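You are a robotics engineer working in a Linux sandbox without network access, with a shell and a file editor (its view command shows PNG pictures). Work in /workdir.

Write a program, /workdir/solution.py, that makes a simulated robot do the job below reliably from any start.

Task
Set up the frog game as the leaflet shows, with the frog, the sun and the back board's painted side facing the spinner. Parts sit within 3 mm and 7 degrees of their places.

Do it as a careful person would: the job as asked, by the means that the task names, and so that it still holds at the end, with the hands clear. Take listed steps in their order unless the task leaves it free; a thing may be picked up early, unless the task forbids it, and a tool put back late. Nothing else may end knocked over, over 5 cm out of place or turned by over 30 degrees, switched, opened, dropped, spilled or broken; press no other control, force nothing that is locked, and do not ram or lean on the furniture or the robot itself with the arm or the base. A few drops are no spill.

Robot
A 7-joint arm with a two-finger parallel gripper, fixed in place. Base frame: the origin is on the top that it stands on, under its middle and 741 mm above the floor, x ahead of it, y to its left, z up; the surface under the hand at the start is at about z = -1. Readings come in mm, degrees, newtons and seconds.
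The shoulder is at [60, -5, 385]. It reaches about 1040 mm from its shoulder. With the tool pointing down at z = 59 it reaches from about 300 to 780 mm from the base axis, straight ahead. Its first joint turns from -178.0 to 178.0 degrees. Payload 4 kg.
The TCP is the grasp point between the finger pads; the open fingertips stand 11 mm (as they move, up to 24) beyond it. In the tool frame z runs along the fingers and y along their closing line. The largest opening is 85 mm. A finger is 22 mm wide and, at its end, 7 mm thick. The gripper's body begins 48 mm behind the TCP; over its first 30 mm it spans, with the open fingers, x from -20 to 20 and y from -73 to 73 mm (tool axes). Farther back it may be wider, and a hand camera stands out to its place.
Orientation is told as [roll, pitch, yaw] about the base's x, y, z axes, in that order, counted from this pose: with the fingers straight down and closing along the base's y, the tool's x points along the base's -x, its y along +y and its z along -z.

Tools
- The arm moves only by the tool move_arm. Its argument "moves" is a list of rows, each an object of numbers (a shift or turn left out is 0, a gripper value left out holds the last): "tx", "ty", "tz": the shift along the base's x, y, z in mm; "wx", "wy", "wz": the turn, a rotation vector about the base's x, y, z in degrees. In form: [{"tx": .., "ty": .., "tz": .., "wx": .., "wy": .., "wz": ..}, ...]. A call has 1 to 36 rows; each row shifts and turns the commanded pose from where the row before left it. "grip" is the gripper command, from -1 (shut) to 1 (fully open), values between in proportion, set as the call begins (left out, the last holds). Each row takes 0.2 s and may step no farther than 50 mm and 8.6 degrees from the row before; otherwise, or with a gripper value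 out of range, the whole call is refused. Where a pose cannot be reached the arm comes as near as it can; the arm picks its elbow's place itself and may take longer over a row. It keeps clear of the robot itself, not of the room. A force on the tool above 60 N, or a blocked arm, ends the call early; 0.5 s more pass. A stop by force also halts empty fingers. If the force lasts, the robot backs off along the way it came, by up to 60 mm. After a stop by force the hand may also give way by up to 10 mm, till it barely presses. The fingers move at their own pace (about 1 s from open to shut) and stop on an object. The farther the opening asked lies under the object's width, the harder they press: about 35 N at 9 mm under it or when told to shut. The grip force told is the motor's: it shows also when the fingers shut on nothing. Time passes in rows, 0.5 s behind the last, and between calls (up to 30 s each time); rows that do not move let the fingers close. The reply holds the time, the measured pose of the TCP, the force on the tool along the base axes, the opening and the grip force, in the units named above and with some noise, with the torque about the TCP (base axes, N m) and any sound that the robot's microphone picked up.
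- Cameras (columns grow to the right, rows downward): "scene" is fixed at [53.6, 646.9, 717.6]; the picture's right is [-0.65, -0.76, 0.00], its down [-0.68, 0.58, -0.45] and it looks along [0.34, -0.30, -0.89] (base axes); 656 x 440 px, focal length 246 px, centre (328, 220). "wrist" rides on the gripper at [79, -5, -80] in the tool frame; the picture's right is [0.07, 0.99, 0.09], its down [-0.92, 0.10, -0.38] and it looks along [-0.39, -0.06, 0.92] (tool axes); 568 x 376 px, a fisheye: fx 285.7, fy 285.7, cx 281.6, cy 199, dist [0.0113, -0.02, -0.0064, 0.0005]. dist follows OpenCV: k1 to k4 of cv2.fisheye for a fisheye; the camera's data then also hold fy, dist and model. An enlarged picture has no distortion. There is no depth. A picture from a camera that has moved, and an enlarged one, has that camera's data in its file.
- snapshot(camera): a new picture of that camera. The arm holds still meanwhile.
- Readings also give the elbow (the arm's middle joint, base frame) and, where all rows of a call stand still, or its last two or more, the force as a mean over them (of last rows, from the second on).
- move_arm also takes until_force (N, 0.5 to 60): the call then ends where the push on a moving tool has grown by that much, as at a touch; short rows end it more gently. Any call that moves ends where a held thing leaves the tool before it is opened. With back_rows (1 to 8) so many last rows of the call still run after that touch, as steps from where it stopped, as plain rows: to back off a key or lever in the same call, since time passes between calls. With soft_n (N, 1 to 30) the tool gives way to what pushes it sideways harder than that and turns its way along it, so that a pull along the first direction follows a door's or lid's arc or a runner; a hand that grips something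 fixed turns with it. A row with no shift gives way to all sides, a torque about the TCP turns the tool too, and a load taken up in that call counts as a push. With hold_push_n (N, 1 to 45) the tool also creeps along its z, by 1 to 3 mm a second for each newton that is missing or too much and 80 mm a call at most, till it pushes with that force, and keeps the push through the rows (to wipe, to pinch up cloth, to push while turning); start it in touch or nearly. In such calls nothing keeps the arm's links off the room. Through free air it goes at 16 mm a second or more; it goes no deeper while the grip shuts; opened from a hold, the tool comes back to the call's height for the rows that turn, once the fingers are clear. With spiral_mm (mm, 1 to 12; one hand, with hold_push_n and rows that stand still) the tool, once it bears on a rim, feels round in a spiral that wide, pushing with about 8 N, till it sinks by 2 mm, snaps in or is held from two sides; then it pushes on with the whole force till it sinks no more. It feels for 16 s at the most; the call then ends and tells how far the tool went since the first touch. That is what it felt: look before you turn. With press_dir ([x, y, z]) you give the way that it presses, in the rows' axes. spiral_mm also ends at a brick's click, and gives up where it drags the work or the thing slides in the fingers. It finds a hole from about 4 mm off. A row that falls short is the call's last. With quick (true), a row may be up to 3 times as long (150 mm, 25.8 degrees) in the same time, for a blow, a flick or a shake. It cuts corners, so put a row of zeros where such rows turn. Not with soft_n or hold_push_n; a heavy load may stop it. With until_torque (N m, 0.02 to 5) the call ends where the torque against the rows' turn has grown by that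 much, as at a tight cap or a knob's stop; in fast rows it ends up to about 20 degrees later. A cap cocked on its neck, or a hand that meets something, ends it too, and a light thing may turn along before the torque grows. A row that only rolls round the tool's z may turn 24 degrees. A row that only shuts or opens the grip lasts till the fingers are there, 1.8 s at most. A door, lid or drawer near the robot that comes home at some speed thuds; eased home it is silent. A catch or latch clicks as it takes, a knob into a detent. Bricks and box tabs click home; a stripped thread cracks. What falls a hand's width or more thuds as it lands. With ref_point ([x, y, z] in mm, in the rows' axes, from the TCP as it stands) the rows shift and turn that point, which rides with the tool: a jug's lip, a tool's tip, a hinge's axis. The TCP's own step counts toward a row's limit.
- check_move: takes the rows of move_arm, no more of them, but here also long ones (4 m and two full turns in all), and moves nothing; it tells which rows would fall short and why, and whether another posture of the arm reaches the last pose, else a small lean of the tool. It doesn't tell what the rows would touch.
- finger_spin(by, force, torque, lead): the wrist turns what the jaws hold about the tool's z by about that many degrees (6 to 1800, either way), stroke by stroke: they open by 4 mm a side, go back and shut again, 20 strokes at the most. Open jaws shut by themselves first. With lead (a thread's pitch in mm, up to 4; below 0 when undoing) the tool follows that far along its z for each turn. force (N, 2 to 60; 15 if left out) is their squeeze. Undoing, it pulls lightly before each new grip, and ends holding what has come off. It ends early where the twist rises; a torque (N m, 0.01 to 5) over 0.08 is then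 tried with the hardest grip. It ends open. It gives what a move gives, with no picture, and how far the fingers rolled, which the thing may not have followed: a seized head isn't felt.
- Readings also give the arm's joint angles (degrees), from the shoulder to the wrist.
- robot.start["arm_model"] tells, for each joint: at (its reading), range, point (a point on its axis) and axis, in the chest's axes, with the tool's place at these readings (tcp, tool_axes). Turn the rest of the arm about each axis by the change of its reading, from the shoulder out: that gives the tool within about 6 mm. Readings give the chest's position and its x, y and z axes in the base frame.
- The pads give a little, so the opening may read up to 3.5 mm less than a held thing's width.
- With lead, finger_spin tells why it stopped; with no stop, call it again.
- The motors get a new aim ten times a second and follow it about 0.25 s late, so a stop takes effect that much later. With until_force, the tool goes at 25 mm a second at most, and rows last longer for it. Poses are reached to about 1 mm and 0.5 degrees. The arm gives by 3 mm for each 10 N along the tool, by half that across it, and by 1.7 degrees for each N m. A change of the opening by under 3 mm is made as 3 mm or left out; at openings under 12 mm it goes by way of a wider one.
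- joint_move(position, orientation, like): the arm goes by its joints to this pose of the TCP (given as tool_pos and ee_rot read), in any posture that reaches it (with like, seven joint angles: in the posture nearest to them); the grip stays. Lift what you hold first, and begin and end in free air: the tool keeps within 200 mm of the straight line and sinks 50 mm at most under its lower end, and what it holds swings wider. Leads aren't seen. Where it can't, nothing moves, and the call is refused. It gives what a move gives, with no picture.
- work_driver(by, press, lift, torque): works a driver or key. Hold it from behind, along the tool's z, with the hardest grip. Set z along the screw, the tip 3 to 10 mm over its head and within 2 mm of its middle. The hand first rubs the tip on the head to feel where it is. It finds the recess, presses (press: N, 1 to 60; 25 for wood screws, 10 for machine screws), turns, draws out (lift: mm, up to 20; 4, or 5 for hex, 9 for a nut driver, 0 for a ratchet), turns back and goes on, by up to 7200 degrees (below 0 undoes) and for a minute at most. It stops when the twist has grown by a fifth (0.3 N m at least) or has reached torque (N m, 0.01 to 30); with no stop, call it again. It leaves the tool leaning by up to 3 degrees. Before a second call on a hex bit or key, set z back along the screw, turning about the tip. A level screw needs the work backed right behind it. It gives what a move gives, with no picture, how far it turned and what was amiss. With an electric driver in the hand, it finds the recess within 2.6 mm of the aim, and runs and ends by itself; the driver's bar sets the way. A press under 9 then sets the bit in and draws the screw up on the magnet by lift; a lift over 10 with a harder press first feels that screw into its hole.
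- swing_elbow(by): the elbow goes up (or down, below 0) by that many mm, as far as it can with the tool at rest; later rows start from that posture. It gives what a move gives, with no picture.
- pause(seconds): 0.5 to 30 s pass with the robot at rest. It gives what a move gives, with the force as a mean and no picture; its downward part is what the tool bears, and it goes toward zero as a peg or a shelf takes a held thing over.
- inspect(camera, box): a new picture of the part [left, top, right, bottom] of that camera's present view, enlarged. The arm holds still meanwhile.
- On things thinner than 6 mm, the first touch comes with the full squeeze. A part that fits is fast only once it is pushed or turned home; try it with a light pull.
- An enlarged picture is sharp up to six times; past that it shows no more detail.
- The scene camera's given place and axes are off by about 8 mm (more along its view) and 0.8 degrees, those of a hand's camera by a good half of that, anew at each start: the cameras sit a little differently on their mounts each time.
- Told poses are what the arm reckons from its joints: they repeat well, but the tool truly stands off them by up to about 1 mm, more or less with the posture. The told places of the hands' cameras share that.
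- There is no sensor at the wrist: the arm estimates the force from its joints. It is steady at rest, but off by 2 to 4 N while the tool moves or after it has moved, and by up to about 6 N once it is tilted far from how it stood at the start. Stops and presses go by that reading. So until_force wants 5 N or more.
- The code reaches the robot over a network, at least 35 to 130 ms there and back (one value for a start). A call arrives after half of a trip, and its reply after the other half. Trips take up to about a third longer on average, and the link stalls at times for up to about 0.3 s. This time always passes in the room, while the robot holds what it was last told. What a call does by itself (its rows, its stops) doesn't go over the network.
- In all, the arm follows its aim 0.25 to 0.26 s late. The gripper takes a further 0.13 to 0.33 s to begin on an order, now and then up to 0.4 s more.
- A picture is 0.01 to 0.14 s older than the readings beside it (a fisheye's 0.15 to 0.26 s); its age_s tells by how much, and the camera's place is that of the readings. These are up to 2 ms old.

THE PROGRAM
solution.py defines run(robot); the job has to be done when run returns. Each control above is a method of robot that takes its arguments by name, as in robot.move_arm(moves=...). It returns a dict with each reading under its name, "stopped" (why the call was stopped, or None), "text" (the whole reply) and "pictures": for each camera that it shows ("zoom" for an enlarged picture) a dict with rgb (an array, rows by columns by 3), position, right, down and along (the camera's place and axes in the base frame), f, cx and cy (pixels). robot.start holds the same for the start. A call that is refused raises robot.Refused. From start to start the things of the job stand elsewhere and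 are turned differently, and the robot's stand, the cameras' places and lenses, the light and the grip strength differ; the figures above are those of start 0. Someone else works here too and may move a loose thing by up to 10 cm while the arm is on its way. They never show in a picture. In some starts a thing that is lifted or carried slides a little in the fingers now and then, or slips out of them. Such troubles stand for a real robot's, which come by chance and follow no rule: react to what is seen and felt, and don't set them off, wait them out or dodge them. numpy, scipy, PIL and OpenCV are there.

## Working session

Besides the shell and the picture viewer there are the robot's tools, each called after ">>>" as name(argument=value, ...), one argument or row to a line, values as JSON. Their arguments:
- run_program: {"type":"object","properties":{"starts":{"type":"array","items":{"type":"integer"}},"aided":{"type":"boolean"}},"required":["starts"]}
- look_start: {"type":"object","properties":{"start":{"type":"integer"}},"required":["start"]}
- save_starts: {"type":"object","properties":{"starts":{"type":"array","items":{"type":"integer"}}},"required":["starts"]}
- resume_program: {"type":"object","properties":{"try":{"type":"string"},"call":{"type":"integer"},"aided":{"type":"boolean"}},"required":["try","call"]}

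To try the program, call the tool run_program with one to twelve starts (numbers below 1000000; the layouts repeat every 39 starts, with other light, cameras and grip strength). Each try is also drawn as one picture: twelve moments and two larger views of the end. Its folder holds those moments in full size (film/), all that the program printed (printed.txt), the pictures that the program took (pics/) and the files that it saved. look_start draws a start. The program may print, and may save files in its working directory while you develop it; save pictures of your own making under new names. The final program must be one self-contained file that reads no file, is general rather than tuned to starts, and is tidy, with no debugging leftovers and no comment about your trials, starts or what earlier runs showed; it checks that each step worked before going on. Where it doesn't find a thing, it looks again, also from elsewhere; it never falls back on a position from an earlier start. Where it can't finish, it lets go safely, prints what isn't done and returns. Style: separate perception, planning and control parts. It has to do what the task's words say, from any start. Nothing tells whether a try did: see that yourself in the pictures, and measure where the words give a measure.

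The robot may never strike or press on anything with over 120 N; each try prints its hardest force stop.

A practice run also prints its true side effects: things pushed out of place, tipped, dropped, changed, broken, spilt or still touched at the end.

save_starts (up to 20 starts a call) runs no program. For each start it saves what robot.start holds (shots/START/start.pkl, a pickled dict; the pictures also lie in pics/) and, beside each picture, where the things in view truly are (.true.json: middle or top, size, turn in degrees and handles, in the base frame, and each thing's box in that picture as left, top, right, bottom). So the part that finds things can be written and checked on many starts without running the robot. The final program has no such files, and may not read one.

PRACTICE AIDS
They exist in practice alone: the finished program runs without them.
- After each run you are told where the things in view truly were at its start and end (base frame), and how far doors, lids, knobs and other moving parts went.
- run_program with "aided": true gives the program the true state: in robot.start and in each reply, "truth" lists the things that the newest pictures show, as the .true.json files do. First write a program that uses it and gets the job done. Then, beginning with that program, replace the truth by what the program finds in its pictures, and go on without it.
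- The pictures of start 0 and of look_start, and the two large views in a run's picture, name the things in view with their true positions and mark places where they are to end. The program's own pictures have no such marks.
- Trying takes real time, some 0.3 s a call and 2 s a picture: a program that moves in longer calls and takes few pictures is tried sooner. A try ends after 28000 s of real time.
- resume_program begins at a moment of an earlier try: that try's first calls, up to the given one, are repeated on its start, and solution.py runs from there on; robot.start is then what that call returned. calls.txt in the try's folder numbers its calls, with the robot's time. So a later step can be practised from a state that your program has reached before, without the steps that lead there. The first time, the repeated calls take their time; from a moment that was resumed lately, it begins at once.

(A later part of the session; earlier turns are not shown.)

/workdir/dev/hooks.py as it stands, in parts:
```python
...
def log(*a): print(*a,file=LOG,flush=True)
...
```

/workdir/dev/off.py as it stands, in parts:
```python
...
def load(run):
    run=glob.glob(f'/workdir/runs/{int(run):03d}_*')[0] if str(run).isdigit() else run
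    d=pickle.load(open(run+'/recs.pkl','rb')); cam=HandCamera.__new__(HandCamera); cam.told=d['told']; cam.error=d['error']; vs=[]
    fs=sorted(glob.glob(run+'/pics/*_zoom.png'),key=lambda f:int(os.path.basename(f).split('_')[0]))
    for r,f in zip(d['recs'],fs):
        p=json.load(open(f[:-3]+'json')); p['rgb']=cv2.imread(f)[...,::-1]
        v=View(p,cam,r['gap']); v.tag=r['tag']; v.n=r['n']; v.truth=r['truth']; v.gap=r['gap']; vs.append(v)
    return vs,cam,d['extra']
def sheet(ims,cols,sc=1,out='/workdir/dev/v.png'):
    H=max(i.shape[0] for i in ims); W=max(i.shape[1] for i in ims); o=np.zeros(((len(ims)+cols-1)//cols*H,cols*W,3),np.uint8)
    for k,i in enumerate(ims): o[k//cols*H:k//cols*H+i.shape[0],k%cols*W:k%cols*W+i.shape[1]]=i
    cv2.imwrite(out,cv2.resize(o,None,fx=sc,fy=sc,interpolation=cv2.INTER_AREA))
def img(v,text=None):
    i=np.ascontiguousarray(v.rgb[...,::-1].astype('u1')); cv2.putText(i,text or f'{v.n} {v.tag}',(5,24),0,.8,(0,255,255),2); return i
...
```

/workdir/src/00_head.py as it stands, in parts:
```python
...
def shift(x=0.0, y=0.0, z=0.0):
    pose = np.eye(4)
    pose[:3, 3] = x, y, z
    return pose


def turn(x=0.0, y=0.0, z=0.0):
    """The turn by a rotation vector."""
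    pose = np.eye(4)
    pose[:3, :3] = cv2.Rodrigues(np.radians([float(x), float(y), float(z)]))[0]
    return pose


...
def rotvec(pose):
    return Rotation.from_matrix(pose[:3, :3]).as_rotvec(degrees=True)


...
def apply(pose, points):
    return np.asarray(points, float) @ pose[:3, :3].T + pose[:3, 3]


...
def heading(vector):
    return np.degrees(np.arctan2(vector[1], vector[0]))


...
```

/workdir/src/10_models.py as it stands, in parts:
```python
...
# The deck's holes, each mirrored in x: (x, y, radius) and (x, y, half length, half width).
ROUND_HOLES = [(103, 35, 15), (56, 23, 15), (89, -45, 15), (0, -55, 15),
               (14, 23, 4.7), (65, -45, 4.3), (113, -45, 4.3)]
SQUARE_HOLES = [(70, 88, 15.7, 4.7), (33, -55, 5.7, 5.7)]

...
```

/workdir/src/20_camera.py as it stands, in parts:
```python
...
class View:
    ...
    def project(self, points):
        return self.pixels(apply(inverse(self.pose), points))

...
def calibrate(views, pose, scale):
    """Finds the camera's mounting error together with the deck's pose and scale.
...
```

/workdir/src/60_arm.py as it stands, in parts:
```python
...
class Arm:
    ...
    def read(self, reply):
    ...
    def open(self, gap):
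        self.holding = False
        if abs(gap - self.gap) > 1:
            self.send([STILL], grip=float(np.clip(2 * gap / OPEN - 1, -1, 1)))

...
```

```bash
cd /workdir && cat src/60_arm.py dev/hooks.py dev/collect.py dev/off.py
```

```text
# ======================================================================================
# Control
# ======================================================================================

class Dropped(StepFailed):
    """The held part has left the fingers."""


def row_between(start, end):
    step = np.r_[end[:3, 3] - start[:3, 3], rotvec(end @ inverse(start))]
    return dict(zip(("tx", "ty", "tz", "wx", "wy", "wz"), map(float, step)))


def rows_through(poses, stride):
    """Rows along a chain of poses, at most stride mm each, that start and end gently."""
    lengths = [max(mm / stride, degrees / 8.0, 1e-6)
               for mm, degrees in map(difference, poses, poses[1:])]
    marks = np.r_[0, np.cumsum(lengths)]
    paces = np.ones(int(np.ceil(marks[-1])))
    if marks[-1] > 1 and stride > 8:
        paces = np.r_[0.25, 0.6, paces[1:], 0.6, 0.25]
    stops = [poses[0]]
    for mark in np.cumsum(paces) / paces.sum() * marks[-1]:
        i = min(np.searchsorted(marks, mark) - 1, len(lengths) - 1)
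        whole = np.array(list(row_between(poses[i], poses[i + 1]).values()))
        stops.append(moved(poses[i], whole * (mark - marks[i]) / lengths[i]))
    return list(map(row_between, stops, stops[1:]))


STILL = {"tx": 0.0}


class Arm:
    """Moves the robot and keeps its latest readings."""

    def __init__(self, robot):
        self.robot = robot
        self.holding = False
        self.settled = True
        self.read(robot.start)
        self.camera = HandCamera(robot.start["pictures"]["wrist"], self.tool)

    def read(self, reply):
        turned = Rotation.from_euler("xyz", reply["ee_rot"], degrees=True).as_rotvec(degrees=True)
        self.tool = nudge(np.r_[reply["tool_pos"], turned]) @ FINGERS_DOWN
        self.gap = reply["finger_gap"]
        self.force = np.array(reply.get("mean force", reply["ft_force"]))
        self.joints = np.array(reply["joint angles"])
        self.stopped = reply["stopped"]
        if self.holding and ("left the tool" in (self.stopped or "") or self.gap < 1.0):
            self.holding = False
            raise Dropped("it slipped out of the fingers")

    def send(self, rows, **options):
        self.settled = False
        for first in range(0, len(rows), 36):
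            self.read(self.robot.move_arm(moves=rows[first:first + 36], **options))
            if self.stopped:
                break

    def follow(self, poses, stride=40.0):
        """Goes through free air along the poses, and checks that the tool arrives."""
        self.send(rows_through([self.tool, *poses], stride))
        distance, angle = difference(self.tool, poses[-1])
        if self.stopped or distance > 8 or angle > 4:
            raise StepFailed(f"a move ended {distance:.0f} mm and {angle:.0f} degrees short"
                             f" ({self.stopped or 'out of reach'})")

    def can_follow(self, poses):
        picks = np.unique(np.linspace(0, len(poses) - 1, 36).round().astype(int))
        stops = [self.tool] + [poses[i] for i in picks]
        try:
            reply = self.robot.check_move(moves=list(map(row_between, stops, stops[1:])))
        except self.robot.Refused:
            return False
        return "would fall short" not in reply

    def feel(self, goal, force, stride=5.0):
        """Goes straight towards a pose till the tool meets a force; tells whether it met it."""
        self.send(rows_through([self.tool, goal], stride), until_force=force)
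        return self.stopped is not None

    def trim(self, goal):
        """Takes out what friction in the joints leaves of the way to a pose."""
        for _ in range(3):
            if np.hypot(*(goal - self.tool)[:2, 3]) < 0.35 and difference(self.tool, goal)[1] < 0.35:
                break
            self.send([row_between(self.tool, goal)])

    def unwind(self, goal):
        """Goes by the joints to a pose high in free air, in the elbow-up posture."""
        angles = Rotation.from_matrix((goal @ FINGERS_DOWN)[:3, :3]).as_euler("xyz", degrees=True)
        self.settled = False
        self.read(self.robot.joint_move(position=goal[:3, 3].tolist(), orientation=angles.tolist(),
                                        like=posture(goal).tolist()))

    def open(self, gap):
        self.holding = False
        if abs(gap - self.gap) > 1:
            self.send([STILL], grip=float(np.clip(2 * gap / OPEN - 1, -1, 1)))

    def shut(self):
        self.send([STILL], grip=-1.0)

    def picture(self, points):
        """An enlarged picture that takes in the points, once the arm is at rest."""
        if not self.settled:
            self.read(self.robot.pause(seconds=0.5))
            self.settled = True
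        frame = self.camera.frame(apply(inverse(self.tool), points))
        return View(self.robot.inspect(camera="wrist", box=frame)["pictures"]["zoom"],
                    self.camera, self.gap)



# ---- development hooks ----
import pickle, time as _time
LOG=open('log.txt','w'); RECS=[]; TRUTH={}; TAG=['']
np.set_printoptions(suppress=True,precision=2,linewidth=200)
def log(*a): print(*a,file=LOG,flush=True)
class Spy:
    def __init__(s,r): s._r=r; s.start=r.start; s.Refused=r.Refused; s.n=0; s.t=0; s.truth=r.start.get('truth')
    def __getattr__(s,name):
        def call(**kw):
            s.n+=1
            try: L=getattr(s._r,name)(**kw)
            except s._r.Refused as e: log(f'  #{s.n} REFUSED',name,e); raise
            if L.get('truth'): s.truth=L['truth']
            k={a:(len(b) if a=='moves' else b) for a,b in kw.items() if a not in('position','orientation','like')}
            if 'tool_pos' in L:
                s.t=L['time']
                ex=[l[:110] for l in L['text'].split('\n') if l.split(':')[0] not in('time','tool_pos','ee_rot','ft_force','torque','finger_gap','grasp_force','joint angles','elbow','chest position','chest axes','mean force',"joints allow a turn about the tool's z of")]
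                log(f'  #{s.n}',L['time'],name[:5],k,L['tool_pos'],L['ee_rot'],'F',L['ft_force'],'gap',L['finger_gap'],L['grasp_force'],'J',np.round(L['joint angles']).astype(int),ex or '')
            elif name=='check_move' and 'would fall short' in L: log(f'  #{s.n} check',L['text'][:300])
            return L
        return call
_picture=Arm.picture
def picture(self,points):
    v=_picture(self,points); v.n=self.robot.n
    RECS.append(dict(n=v.n,tag=TAG[0],focal=v.focal,centre=v.centre,tool=v.tool,gap=self.gap,truth=self.robot.truth))
    log(f'  #{v.n} picture {TAG[0]} f={v.focal:.0f}')
    pickle.dump(dict(recs=RECS,told=self.camera.told,error=self.camera.error,extra=TRUTH),open('recs.pkl','wb'))
    return v
Arm.picture=picture
def ball(c,r): return ellipsoid(c,(r,r,r))
def run(robot):
    robot=Spy(robot); arm=Arm(robot); cam=arm.camera
    things=[Thing(Shape([box(both(1500),both(1500),(-50,0))]),np.eye(4),True),Thing(Shape([box((-100,140),(-120,250),(0,102)),box((5,115),both(60),(0,450))]),np.eye(4),True)]
    def go(T):
        t=_time.process_time(); r=route(arm.tool,T,[(hand_shape(85),np.eye(4))],things); log('route',round(_time.process_time()-t,2),posture(T).round())
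        if not arm.can_follow(r): log('cannot'); return False
        arm.follow(r)
        if abs(arm.joints[2])>25: arm.unwind(T)
        return True
    def look(tag,P,rad,d,sight,**kw):
        TAG[0]=tag; P=np.array(P,float)
        if go(viewpoint(arm.tool,cam.mount,P,rad,d,sight,things,**kw)): return arm.picture(ball(P,rad))
    arm.follow([raised(arm.tool,420-arm.tool[2,3])])
    arm.unwind(from_polar([500,25,480,0,0,0])); TAG[0]='over'
    v=arm.picture(ball(SHOULDER*[1,1,0]+turn(z=25)[:3,0]*430,430))
    t=_time.process_time(); D,s=spot_deck(v,52); log('spot',D[:3,3],heading(D[:3,0]),s,_time.process_time()-t)
    yaw=heading(D[:3,0])
    things.append(Thing(Shape([np.vstack([box((-290,340),(110,380),(-55,-54)),box((-290,340),(235,380),(200,215))])]),D,True))
    things.append(Thing(Shape([box(both(400),both(140),(-55,25))]),D,True))
    look('leaflet',apply(D,[25,200,70]),300,480,slanted(yaw+90,35))
    views=[]; b=heading(D[:3,3]-SHOULDER)
    for spin,az,sl in ((-130,0,0),(-60,90,25),(0,0,15),(0,180,30),(60,-90,25),(130,0,0)):
        views.append(look('deck',D[:3,3],140*s,300,slanted(b+az,sl),spin=spin,slack=False))
    t=_time.process_time(); cam.error,D,s,fit=calibrate([v for v in views if v],D,s)
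    log('calib',cam.error[:3,3],rotvec(cam.error),D[:3,3],round(heading(D[:3,0]),2),round(s,4),fit.support,_time.process_time()-t); log(fit.values[11:].reshape(-1,6))
    log([t for t in robot.truth if 'deck' in t['name']])
    TRUTH.update(deck=D,scale=s)
    for gap in (50,16,85):
        arm.open(gap); TAG[0]='fingers'; arm.picture(apply(arm.tool,box(both(11),both(gap/2+15),(fingertip(gap)-45,fingertip(gap)+6))))
    for side in (-1,1):
        P=apply(D,[side*265,-20,-20]); seen={}
        for az,sl in ((90,0),(90+side*-90,28),(90,25)):
            look('tray',P,165,350,slanted(yaw+az,sl),spin=0)
            seen.update({(t['name'],tuple(t['centre'])):t for t in robot.truth})
        for t in seen.values():
            if np.linalg.norm(t['centre']-P)<170 and t['name'] not in('frog board','spinner board'):
                rad=np.linalg.norm(t['size'])/2
                for az,sl in ((60,35),(180,30),(-60,35)):
                    look(t['name'],np.add(t['centre'],[0,0,5]),rad,max(210,2.3*rad),slanted(t['yaw']+az,sl))
# offline loader: from off import *
import glob,pickle,json,os,sys,time
for _f in sorted(glob.glob('/workdir/src/*.py')): exec(compile(open(_f).read(),_f,'exec'))
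np.set_printoptions(suppress=True,precision=2,linewidth=200)
def load(run):
    run=glob.glob(f'/workdir/runs/{int(run):03d}_*')[0] if str(run).isdigit() else run
    d=pickle.load(open(run+'/recs.pkl','rb')); cam=HandCamera.__new__(HandCamera); cam.told=d['told']; cam.error=d['error']; vs=[]
    fs=sorted(glob.glob(run+'/pics/*_zoom.png'),key=lambda f:int(os.path.basename(f).split('_')[0]))
    for r,f in zip(d['recs'],fs):
        p=json.load(open(f[:-3]+'json')); p['rgb']=cv2.imread(f)[...,::-1]
        v=View(p,cam,r['gap']); v.tag=r['tag']; v.n=r['n']; v.truth=r['truth']; v.gap=r['gap']; vs.append(v)
    return vs,cam,d['extra']
def sheet(ims,cols,sc=1,out='/workdir/dev/v.png'):
    H=max(i.shape[0] for i in ims); W=max(i.shape[1] for i in ims); o=np.zeros(((len(ims)+cols-1)//cols*H,cols*W,3),np.uint8)
    for k,i in enumerate(ims): o[k//cols*H:k//cols*H+i.shape[0],k%cols*W:k%cols*W+i.shape[1]]=i
    cv2.imwrite(out,cv2.resize(o,None,fx=sc,fy=sc,interpolation=cv2.INTER_AREA))
def img(v,text=None):
    i=np.ascontiguousarray(v.rgb[...,::-1].astype('u1')); cv2.putText(i,text or f'{v.n} {v.tag}',(5,24),0,.8,(0,255,255),2); return i
def dots(i,px,c=(0,0,255),r=2):
    for u in np.nan_to_num(np.clip(px,-1e4,1e4)): cv2.circle(i,(int(u[0]*16),int(u[1]*16)),int(r*16),c,-1,cv2.LINE_AA,4)
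    return i
```

View /workdir/start0/pics/000_scene.png

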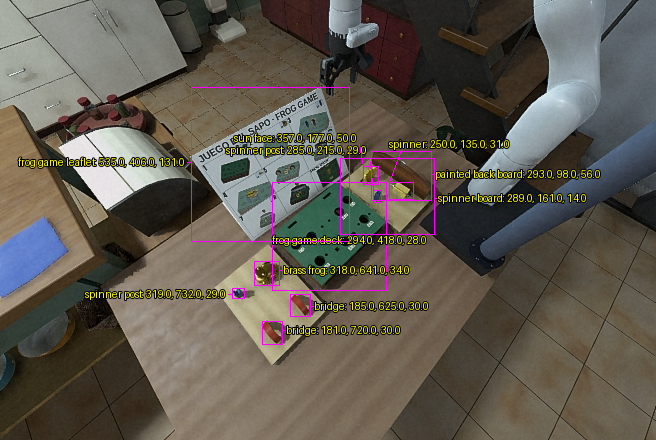

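```bash
cd /workdir/dev && cat > t1.py <<'E'
from off import *
vs,cam,ex=load('/workdir/runs/012_start0')
print(len(vs))
sheet([img(v) for v in vs[:40]],8,0.42)
for t in vs[-1].truth: print(t)
E
python3 t1.py
```

```text
41
{'name': 'frog game deck', 'centre': [294.0, 418.0, 28.0], 'size': [276.0, 213.0, 58.0], 'yaw': -87.0, 'tilt': 0, 'foot_top_z': [-1.0, 57.0]}
{'name': 'spinner post', 'centre': [319.0, 732.0, 29.0], 'size': [15.0, 17.0, 54.0], 'yaw': -8.0, 'tilt': 0, 'foot_top_z': [2.0, 56.0]}
{'name': 'spinner post', 'centre': [285.0, 215.0, 29.0], 'size': [15.0, 17.0, 54.0], 'yaw': -166.0, 'tilt': 0, 'foot_top_z': [2.0, 56.0]}
{'name': 'spinner', 'centre': [250.0, 135.0, 31.0], 'size': [94.0, 29.0, 29.0], 'yaw': -173.0, 'tilt': 0, 'foot_top_z': [16.0, 45.0]}
{'name': 'bridge', 'centre': [181.0, 720.0, 30.0], 'size': [61.0, 17.0, 57.0], 'yaw': -178.0, 'tilt': 0, 'foot_top_z': [2.0, 59.0]}
{'name': 'bridge', 'centre': [185.0, 625.0, 30.0], 'size': [61.0, 17.0, 57.0], 'yaw': 2.0, 'tilt': 0, 'foot_top_z': [2.0, 59.0]}
{'name': 'brass frog', 'centre': [318.0, 641.0, 34.0], 'size': [55.0, 69.0, 65.0], 'yaw': -178.0, 'tilt': 0, 'foot_top_z': [2.0, 67.0]}
{'name': 'painted back board', 'centre': [293.0, 98.0, 56.0], 'size': [234.0, 15.0, 107.0], 'yaw': 3.0, 'tilt': 0, 'foot_top_z': [2.0, 109.0]}
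{'name': 'sun face', 'centre': [357.0, 177.0, 50.0], 'size': [53.0, 15.0, 69.0], 'yaw': 80.0, 'tilt': 0, 'foot_top_z': [16.0, 84.0]}
{'name': 'spinner board', 'centre': [289.0, 161.0, 14.0], 'size': [191.0, 266.0, 31.0], 'yaw': -87.0, 'tilt': 0, 'foot_top_z': [-1.0, 30.0]}
{'name': 'frog game leaflet', 'centre': [535.0, 406.0, 131.0], 'size': [420.0, 193.0, 265.0], 'yaw': -91.0, 'tilt': 0, 'foot_top_z': [-1.0, 264.0]}
```

View /workdir/dev/v.png

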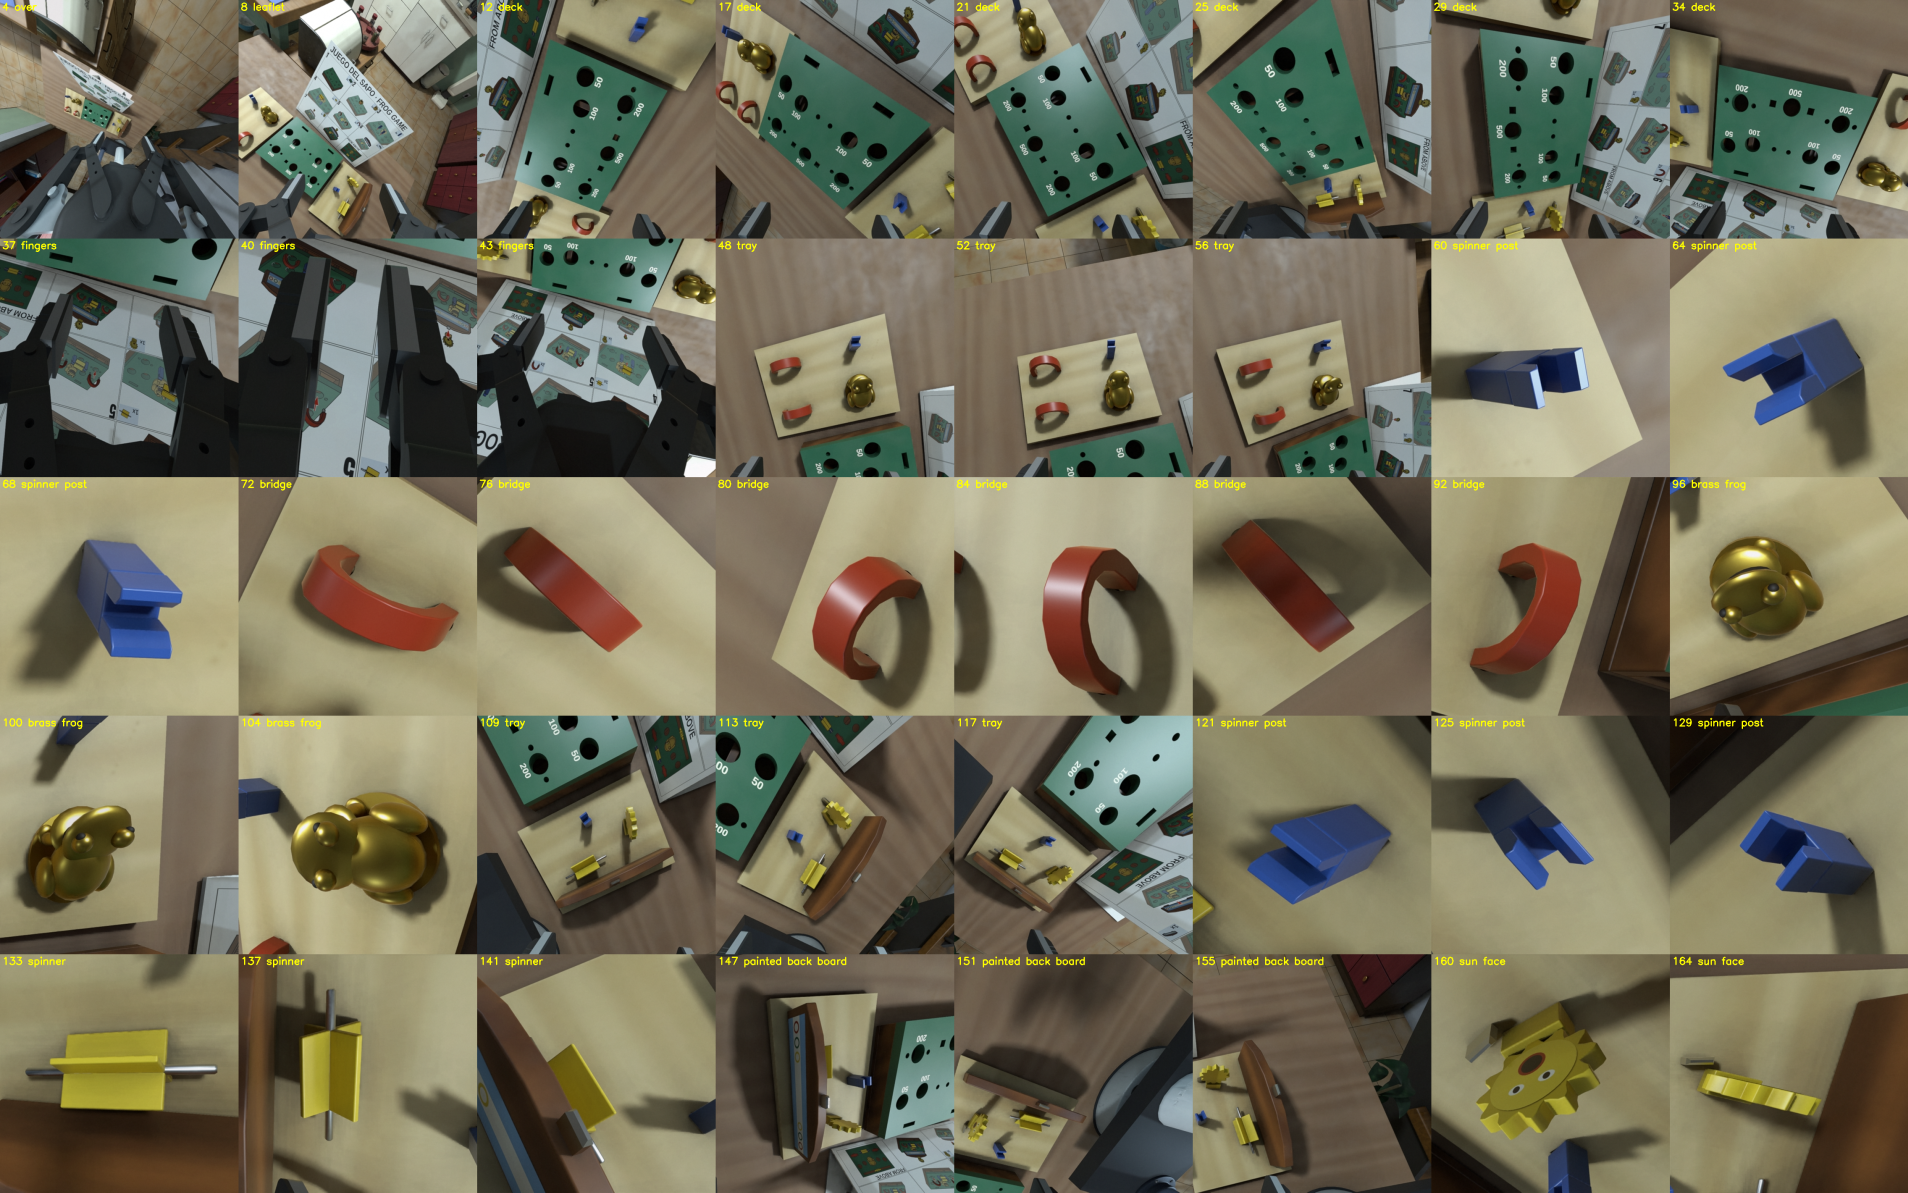

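```bash
cd /workdir && python3 - <<'E'
import re
p='src/10_models.py'; s=open(p).read()
s=s.replace("""ROUND_HOLES = [(103, 35, 15), (56, 23, 15), (89, -45, 15), (0, -55, 15),
               (14, 23, 4.7), (65, -45, 4.3), (113, -45, 4.3)]
SQUARE_HOLES = [(70, 88, 15.7, 4.7), (33, -55, 5.7, 5.7)]""","""ROUND_HOLES = [(103, 30, 15), (56, 18, 15), (89, -50, 15), (0, -60, 15),
               (14, 18, 4.7), (65, -50, 4.3), (113, -50, 4.3)]
SQUARE_HOLES = [(70, 83, 15.7, 4.7), (33, -60, 5.7, 5.7)]""")
open(p,'w').write(s)
E
cd dev && cat > t2.py <<'E'
from off import *
for run in sorted(glob.glob('/workdir/runs/01[12]_*')):
    vs,cam,ex=load(run)
    dv=[v for v in vs if v.tag=='deck']
    tr=[t for t in dv[0].truth if 'deck' in t['name']][0]
    cam.error=np.eye(4)
    D=shift(*tr['centre'][:2],tr['foot_top_z'][1])@turn(z=tr['yaw']); s=tr['size'][0]/260
    print(run[-12:],tr['centre'],tr['size'],tr['yaw'],tr['foot_top_z'],round(s,4))
    for it in range(3):
        t=time.time(); cam.error,D,s,fit=calibrate(dv,D,s)
        print('  ',cam.error[:3,3],rotvec(cam.error),D[:3,3],round(heading(D[:3,0]),2),round(s,4),round(fit.support,3),np.abs(fit.values[11:].reshape(-1,6)).max(0),round(time.time()-t,1))
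E
python3 t2.py
```

```text
s/011_start4 [510.0, -37.0, 21.0] [248.0, 191.0, 52.0] -139.0 [-5.0, 47.0] 0.9538
   [-4.17 -1.46  0.31] [-0.41  0.33  0.26] [510.16 -36.86  47.2 ] -139.17 0.9529 0.995 [0.06 0.08 0.01 0.03 0.02 0.01] 0.3
   [-4.31 -1.61  0.49] [-0.43  0.35  0.27] [510.17 -36.85  47.17] -139.16 0.9524 0.995 [0.06 0.08 0.02 0.02 0.02 0.  ] 0.3
   [-4.32 -1.62  0.5 ] [-0.43  0.35  0.26] [510.17 -36.85  47.17] -139.16 0.9523 0.996 [0.06 0.08 0.02 0.02 0.02 0.  ] 0.3
s/012_start0 [294.0, 418.0, 28.0] [276.0, 213.0, 58.0] -87.0 [-1.0, 57.0] 1.0615
   [-0.41 -1.6  -4.05] [ 0.53 -0.11  0.07] [293.67 416.61  57.49] -86.55 1.035 0.995 [0.06 0.06 0.11 0.02 0.02 0.01] 0.3
   [-0.33 -1.47 -4.11] [ 0.56 -0.14  0.12] [293.68 416.61  57.51] -86.6 1.0352 0.995 [0.06 0.06 0.11 0.02 0.02 0.01] 0.3
   [-0.3  -1.43 -4.2 ] [ 0.56 -0.15  0.13] [293.68 416.61  57.52] -86.62 1.0355 0.995 [0.06 0.06 0.11 0.02 0.02 0.01] 0.3
/012_start11 [596.0, 42.0, 19.0] [243.0, 187.0, 51.0] -150.0 [-6.0, 45.0] 0.9346
   [ 0.55 -6.44 -9.36] [ 0.72 -0.52 -0.01] [595.51  42.15  45.06] -150.15 0.9203 0.997 [0.03 0.11 0.05 0.03 0.01 0.  ] 0.3
   [ 0.76 -6.32 -9.89] [ 0.71 -0.58  0.06] [595.55  42.14  45.04] -150.23 0.922 0.997 [0.03 0.11 0.05 0.03 0.01 0.  ] 0.3
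   [  0.8   -6.18 -10.39] [ 0.71 -0.59  0.08] [595.58  42.14  45.03] -150.26 0.9236 0.997 [0.04 0.11 0.05 0.03 0.01 0.  ] 0.3
/012_start12 [429.0, 161.0, 28.0] [263.0, 202.0, 56.0] -124.0 [0.0, 55.0] 1.0115
   [-0.48 -0.84 -0.69] [-0.32  0.18  0.03] [429.59 161.4   55.37] -124.41 1.0074 0.998 [0.04 0.07 0.06 0.02 0.02 0.01] 0.3
   [-0.54 -0.98 -0.58] [-0.34  0.19  0.02] [429.59 161.4   55.34] -124.39 1.007 0.998 [0.04 0.07 0.06 0.02 0.02 0.01] 0.3
   [-0.54 -1.   -0.54] [-0.34  0.2   0.02] [429.59 161.4   55.34] -124.38 1.0069 0.998 [0.04 0.07 0.06 0.02 0.02 0.01] 0.3
s/012_start2 [458.0, -11.0, 18.0] [255.0, 196.0, 54.0] -142.0 [-9.0, 45.0] 0.9808
   [-1.46 -1.29  1.64] [0.37 0.66 0.34] [458.29 -10.66  44.59] -141.91 0.9791 0.999 [0.04 0.04 0.04 0.01 0.02 0.  ] 0.3
   [-1.6  -1.3   1.79] [0.37 0.68 0.35] [458.29 -10.65  44.58] -141.92 0.9787 0.998 [0.04 0.04 0.04 0.02 0.02 0.  ] 0.3
   [-1.6  -1.3   1.81] [0.37 0.68 0.35] [458.29 -10.65  44.58] -141.92 0.9786 0.998 [0.04 0.04 0.04 0.02 0.02 0.  ] 0.3
/012_start21 [363.0, 388.0, 22.0] [280.0, 215.0, 59.0] -104.0 [-8.0, 51.0] 1.0769
   [-2.49  2.92  0.52] [-0.1  -0.07 -0.25] [362.77 387.25  51.25] -103.95 1.0534 0.998 [0.06 0.06 0.08 0.02 0.02 0.01] 0.3
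   [-2.53  3.17 -0.09] [-0.1  -0.05 -0.28] [362.75 387.26  51.26] -103.91 1.0557 0.998 [0.06 0.06 0.08 0.02 0.02 0.01] 0.3
   [-2.53  3.4  -0.71] [-0.1  -0.05 -0.29] [362.73 387.28  51.26] -103.91 1.058 0.998 [0.06 0.06 0.08 0.02 0.02 0.01] 0.3
/012_start26 [464.0, 150.0, 22.0] [266.0, 205.0, 56.0] -125.0 [-6.0, 51.0] 1.0231
   [-0.8  -4.77 -5.99] [-0.57  0.49  0.1 ] [464.37 151.47  50.34] -124.96 1.0217 0.996 [0.13 0.12 0.19 0.05 0.03 0.03] 0.3
   [-0.98 -5.08 -5.83] [-0.61  0.54  0.05] [464.38 151.49  50.28] -124.89 1.0212 0.996 [0.14 0.13 0.19 0.05 0.03 0.03] 0.3
   [-1.   -5.13 -5.76] [-0.61  0.55  0.03] [464.38 151.49  50.28] -124.88 1.0209 0.996 [0.14 0.13 0.18 0.06 0.03 0.03] 0.3
/012_start30 [480.0, -75.0, 20.0] [263.0, 202.0, 56.0] -142.0 [-8.0, 47.0] 1.0115
   [ 1.26 -1.98  5.78] [ 0.2   0.22 -0.42] [480.15 -74.82  47.44] -142.34 1.0089 0.995 [0.06 0.04 0.06 0.01 0.02 0.01] 0.3
   [ 1.17 -2.18  6.29] [ 0.2   0.27 -0.51] [480.13 -74.82  47.43] -142.24 1.0071 0.995 [0.06 0.04 0.05 0.02 0.01 0.01] 0.3
   [ 1.14 -2.21  6.36] [ 0.2   0.28 -0.53] [480.12 -74.81  47.43] -142.22 1.0069 0.995 [0.06 0.04 0.05 0.02 0.01 0.01] 0.3
```

```bash
cd /workdir/dev && cat > t2.py <<'E'
from off import *
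cal={}
for run in sorted(glob.glob('/workdir/runs/01[12]_*')):
    vs,cam,ex=load(run)
    dv=[v for v in vs if v.tag=='deck']
    tr=[t for t in dv[0].truth if 'deck' in t['name']][0]
    cam.error=np.eye(4)
    D=shift(*tr['centre'][:2],tr['foot_top_z'][1])@turn(z=tr['yaw']); s=tr['size'][0]/260
    print(run[-12:],tr['centre'],tr['size'],tr['yaw'],tr['foot_top_z'],round(s,4))
    cam.error,D,s,fit=calibrate(dv,D,s)
    def same(v):
        q=[t for t in v.truth if 'deck' in t['name']]
        return q and q[0]['centre']==tr['centre']
    dv=[v for v in vs if v.tag in('deck','leaflet','tray','painted back board') and same(v)]
    for it in range(2):
        t=time.time(); cam.error,D,s,fit=calibrate(dv,D,s)
        print('  ',len(dv),cam.error[:3,3],rotvec(cam.error),D[:3,3],round(heading(D[:3,0]),2),round(s,4),round(fit.support,3),np.abs(fit.values[11:].reshape(-1,6)).max(0),round(time.time()-t,1))
    cal[run]=(cam.error,D,s)
pickle.dump(cal,open('cal.pkl','wb'))
E
python3 t2.py
```

```text
s/011_start4 [510.0, -37.0, 21.0] [248.0, 191.0, 52.0] -139.0 [-5.0, 47.0] 0.9538
   16 [-4.47 -1.61  0.17] [-0.45  0.38  0.25] [510.22 -36.83  47.28] -139.14 0.9528 0.995 [0.06 0.08 0.04 0.03 0.02 0.01] 1.5
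   16 [-4.47 -1.61  0.17] [-0.45  0.38  0.25] [510.22 -36.83  47.28] -139.14 0.9528 0.995 [0.06 0.08 0.04 0.03 0.02 0.01] 1.5
s/012_start0 [294.0, 418.0, 28.0] [276.0, 213.0, 58.0] -87.0 [-1.0, 57.0] 1.0615
   16 [ -1.58  -0.09 -11.43] [ 0.53 -0.02  0.14] [293.89 416.95  57.45] -86.58 1.061 0.991 [0.09 0.09 0.12 0.03 0.06 0.02] 1.5
   16 [ -1.6   -0.06 -11.42] [ 0.53 -0.01  0.14] [293.88 416.95  57.46] -86.58 1.061 0.995 [0.09 0.08 0.12 0.03 0.06 0.02] 1.6
/012_start11 [596.0, 42.0, 19.0] [243.0, 187.0, 51.0] -150.0 [-6.0, 45.0] 0.9346
   16 [  0.57  -5.31 -13.6 ] [ 0.7  -0.56  0.12] [595.72  42.25  44.93] -150.29 0.9334 0.997 [0.08 0.11 0.05 0.03 0.02 0.02] 1.6
   16 [  0.57  -5.29 -13.61] [ 0.7  -0.56  0.12] [595.72  42.25  44.94] -150.29 0.9334 0.997 [0.08 0.11 0.05 0.03 0.02 0.02] 1.6
/012_start12 [429.0, 161.0, 28.0] [263.0, 202.0, 56.0] -124.0 [0.0, 55.0] 1.0115
   16 [-0.66 -0.73 -0.66] [-0.29  0.26 -0.1 ] [429.64 161.44  55.27] -124.26 1.0077 0.997 [0.05 0.08 0.08 0.04 0.03 0.02] 1.6
   16 [-0.67 -0.73 -0.66] [-0.29  0.26 -0.1 ] [429.64 161.44  55.27] -124.26 1.0077 0.997 [0.05 0.08 0.08 0.04 0.02 0.02] 1.6
s/012_start2 [458.0, -11.0, 18.0] [255.0, 196.0, 54.0] -142.0 [-9.0, 45.0] 0.9808
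   16 [-1.25 -1.42  1.44] [0.34 0.59 0.44] [458.27 -10.69  44.48] -142.03 0.9797 0.997 [0.06 0.05 0.06 0.02 0.03 0.01] 1.7
   16 [-1.24 -1.43  1.44] [0.34 0.59 0.44] [458.27 -10.69  44.48] -142.03 0.9797 0.997 [0.06 0.05 0.06 0.02 0.03 0.01] 1.7
/012_start21 [363.0, 388.0, 22.0] [280.0, 215.0, 59.0] -104.0 [-8.0, 51.0] 1.0769
   15 [-2.65  4.82 -5.19] [-0.13 -0.03 -0.29] [362.56 387.38  51.18] -103.89 1.0745 0.998 [0.09 0.06 0.12 0.02 0.03 0.01] 1.5
   15 [-2.65  4.84 -5.2 ] [-0.13 -0.03 -0.29] [362.56 387.38  51.19] -103.89 1.0745 0.999 [0.09 0.06 0.12 0.02 0.03 0.01] 1.5
/012_start26 [464.0, 150.0, 22.0] [266.0, 205.0, 56.0] -125.0 [-6.0, 51.0] 1.0231
   16 [-1.04 -4.72 -6.33] [-0.55  0.61 -0.11] [464.5  151.39  50.18] -124.73 1.023 0.996 [0.17 0.14 0.2  0.07 0.06 0.04] 1.7
   16 [-1.05 -4.72 -6.33] [-0.55  0.61 -0.11] [464.5  151.39  50.18] -124.73 1.023 0.996 [0.17 0.14 0.2  0.07 0.06 0.04] 1.7
/012_start30 [480.0, -75.0, 20.0] [263.0, 202.0, 56.0] -142.0 [-8.0, 47.0] 1.0115
   16 [ 1.15 -2.06  5.94] [ 0.2   0.27 -0.48] [480.13 -74.85  47.42] -142.27 1.0082 0.996 [0.07 0.07 0.08 0.03 0.03 0.01] 1.6
   16 [ 1.15 -2.06  5.94] [ 0.2   0.27 -0.48] [480.13 -74.85  47.42] -142.27 1.0082 0.996 [0.07 0.07 0.08 0.03 0.03 0.01] 1.6
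```

```bash
cd /workdir/dev
cat > t3.py <<'E'
from off import *
for run in sorted(glob.glob('/workdir/runs/01[12]_*')):
    d=pickle.load(open(run+'/recs.pkl','rb'))
    seen={}
    for r in d['recs']:
        for t in r['truth']:
            seen.setdefault(t['name'],{}).setdefault((tuple(t['centre']),t['yaw'],t['tilt']),[]).append(r['n'])
    print(run[-12:])
    for k,v in seen.items():
        if len(v)>(2 if k in('bridge','spinner post') else 1): print('  ',k,[(a,min(b),max(b)) for a,b in v.items()])
E
python3 t3.py; python3 - <<'E'
import json,glob
for f in glob.glob('/workdir/shots/11/**/*.true.json',recursive=True):
    d=json.load(open(f)); d=d if isinstance(d,list) else d.get('things',d)
    print(f,[(t['name'],t['centre']) for t in d if 'post' in t['name'] or 'frog b' in t['name']])
E
```

```text
s/011_start4
s/012_start0
/012_start11
/012_start12
s/012_start2
/012_start21
   frog game deck [(((363.0, 388.0, 22.0), -104.0, 0), 4, 154), (((269.0, 422.0, 22.0), -103.0, 0), 158, 166)]
/012_start26
/012_start30
/workdir/shots/11/pics/000_wrist.true.json [('spinner post', [901.0, 233.0, 17.0]), ('spinner post', [398.0, -48.0, 20.0]), ('frog board', [772.0, 204.0, 1.0])]
/workdir/shots/11/pics/000_scene.true.json [('spinner post', [901.0, 233.0, 17.0]), ('spinner post', [398.0, -48.0, 20.0]), ('frog board', [772.0, 204.0, 1.0])]
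```

```bash
cd /workdir/dev && cat > t1.py <<'E'
from off import *
ims=[]
for run in sorted(glob.glob('/workdir/runs/01[12]_*')):
    vs,cam,ex=load(run)
    t=[v for v in vs if v.tag=='tray']
    ims+=[img(t[0],run[-7:]),img(t[2]),img(t[3]),img(t[-1])]
sheet(ims,8,0.43)
E
python3 t1.py; sed -n '/#150 /,/#158 /p' ../runs/012_start21/log.txt | cut -c1-150
```

```text
(no output)
```

View /workdir/dev/v.png

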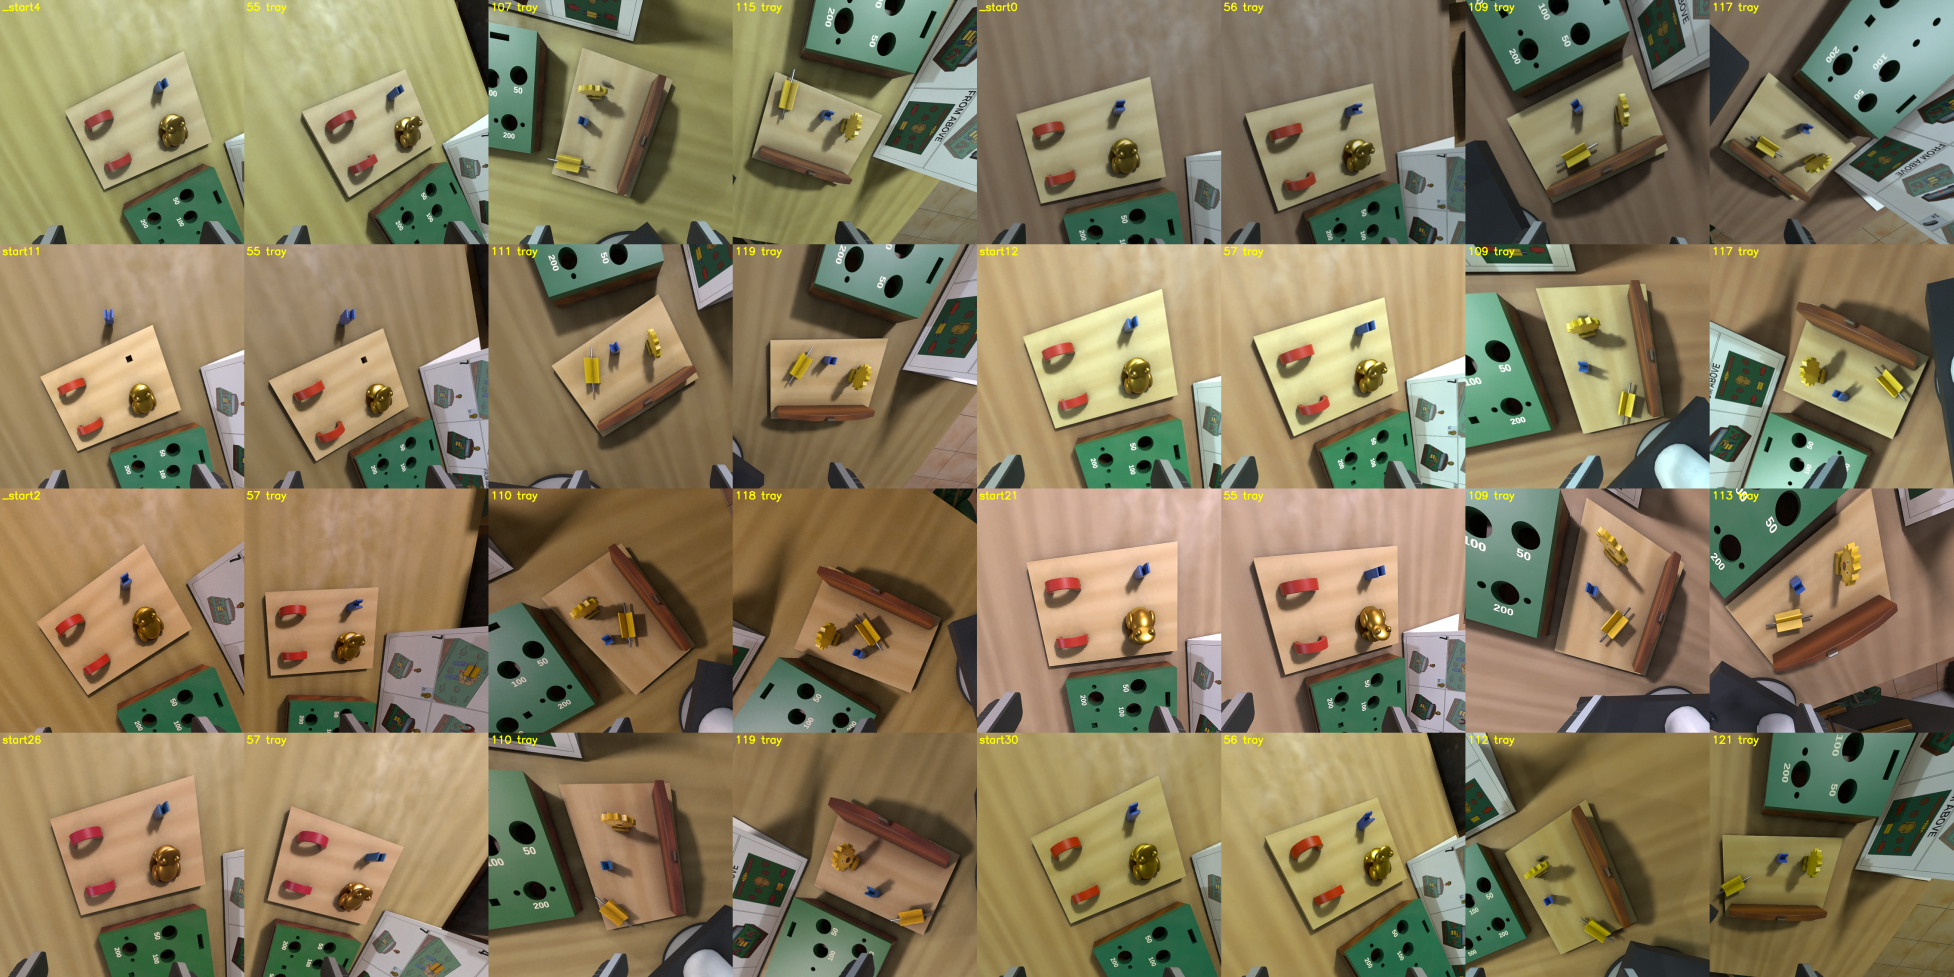

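```bash
cd /workdir/dev && cat >> off.py <<'E'
SH={'spinner post':post_shape,'bridge':bridge_shape,'brass frog':frog_shape,'spinner':spinner_shape,'painted back board':back_board_shape,'sun face':sun_shape}
def true_pose(t,s):
    z={'spinner':t['centre'][2],'sun face':t['foot_top_z'][0]}.get(t['name'],t['foot_top_z'][0]+13*s)
    return shift(*t['centre'][:2],z)@turn(z=t['yaw'])
def cal_runs():
    for run,(e,D,s) in pickle.load(open('/workdir/dev/cal.pkl','rb')).items():
        vs,cam,ex=load(run); cam.error=e
        seen={}
        for v in vs: seen.update({(t['name'],tuple(t['centre'])):t for t in v.truth})
        yield run,vs,D,s,list(seen.values())
E
cat > t4.py <<'E'
from off import *
import matplotlib; matplotlib.use('Agg'); import matplotlib.pyplot as plt
E
python3 t4.py; cat > t4.py <<'E'
from off import *
ims=[]
COL={'spinner post':(255,0,0),'bridge':(0,0,255),'brass frog':(255,0,255),'spinner':(0,255,255),'painted back board':(0,128,255),'sun face':(0,255,0)}
def feat(rgb):
    l=np.log(rgb+8); return l[...,0]-l[...,1],l[...,1]-l[...,2]
for run,vs,D,s,tr in cal_runs():
    im=np.zeros((480,480,3),np.uint8)
    def plot(rgb,c,n):
        if not len(rgb): return
        a,b=feat(rgb[np.random.randint(len(rgb),size=n)]); x=np.clip((a+1)*160,0,479).astype(int); y=np.clip(479-(b+1)*160,0,479).astype(int); im[y,x]=c
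    for k in range(0,480,80): im[k]=40; im[:,k]=40
    im[319]=90; im[:,160]=90
    for v in vs:
        if v.tag!='tray': continue
        rgb=cv2.GaussianBlur(v.rgb,(0,0),1); allm=np.zeros((568,568),np.uint8); ms=[]
        for t in tr:
            if t['name'] in SH:
                sh=SH[t['name']](s); P=true_pose(t,s); m=np.zeros((568,568),np.uint8)
                for p in sh.pieces[:sh.painted]: cv2.fillConvexPoly(m,cv2.convexHull(np.clip(v.project(apply(P,p)),-2000,2000).round().astype(np.int32)),1)
                allm|=m; ms.append((t['name'],cv2.erode(m,np.ones((5,5)))))
        plot(rgb[cv2.dilate(allm,np.ones((9,9)))==0],(160,160,160),4000)
        for n,m in ms: plot(rgb[m>0],COL[n],200)
    cv2.putText(im,run[-7:],(5,20),0,.7,(255,255,255),1); ims.append(im)
sheet(ims,4)
E
python3 t4.py
```

```text
Traceback (most recent call last):
  File "/workdir/dev/t4.py", line 2, in <module>
    import matplotlib; matplotlib.use('Agg'); import matplotlib.pyplot as plt
    ^^^^^^^^^^^^^^^^^
ModuleNotFoundError: No module named 'matplotlib'
```

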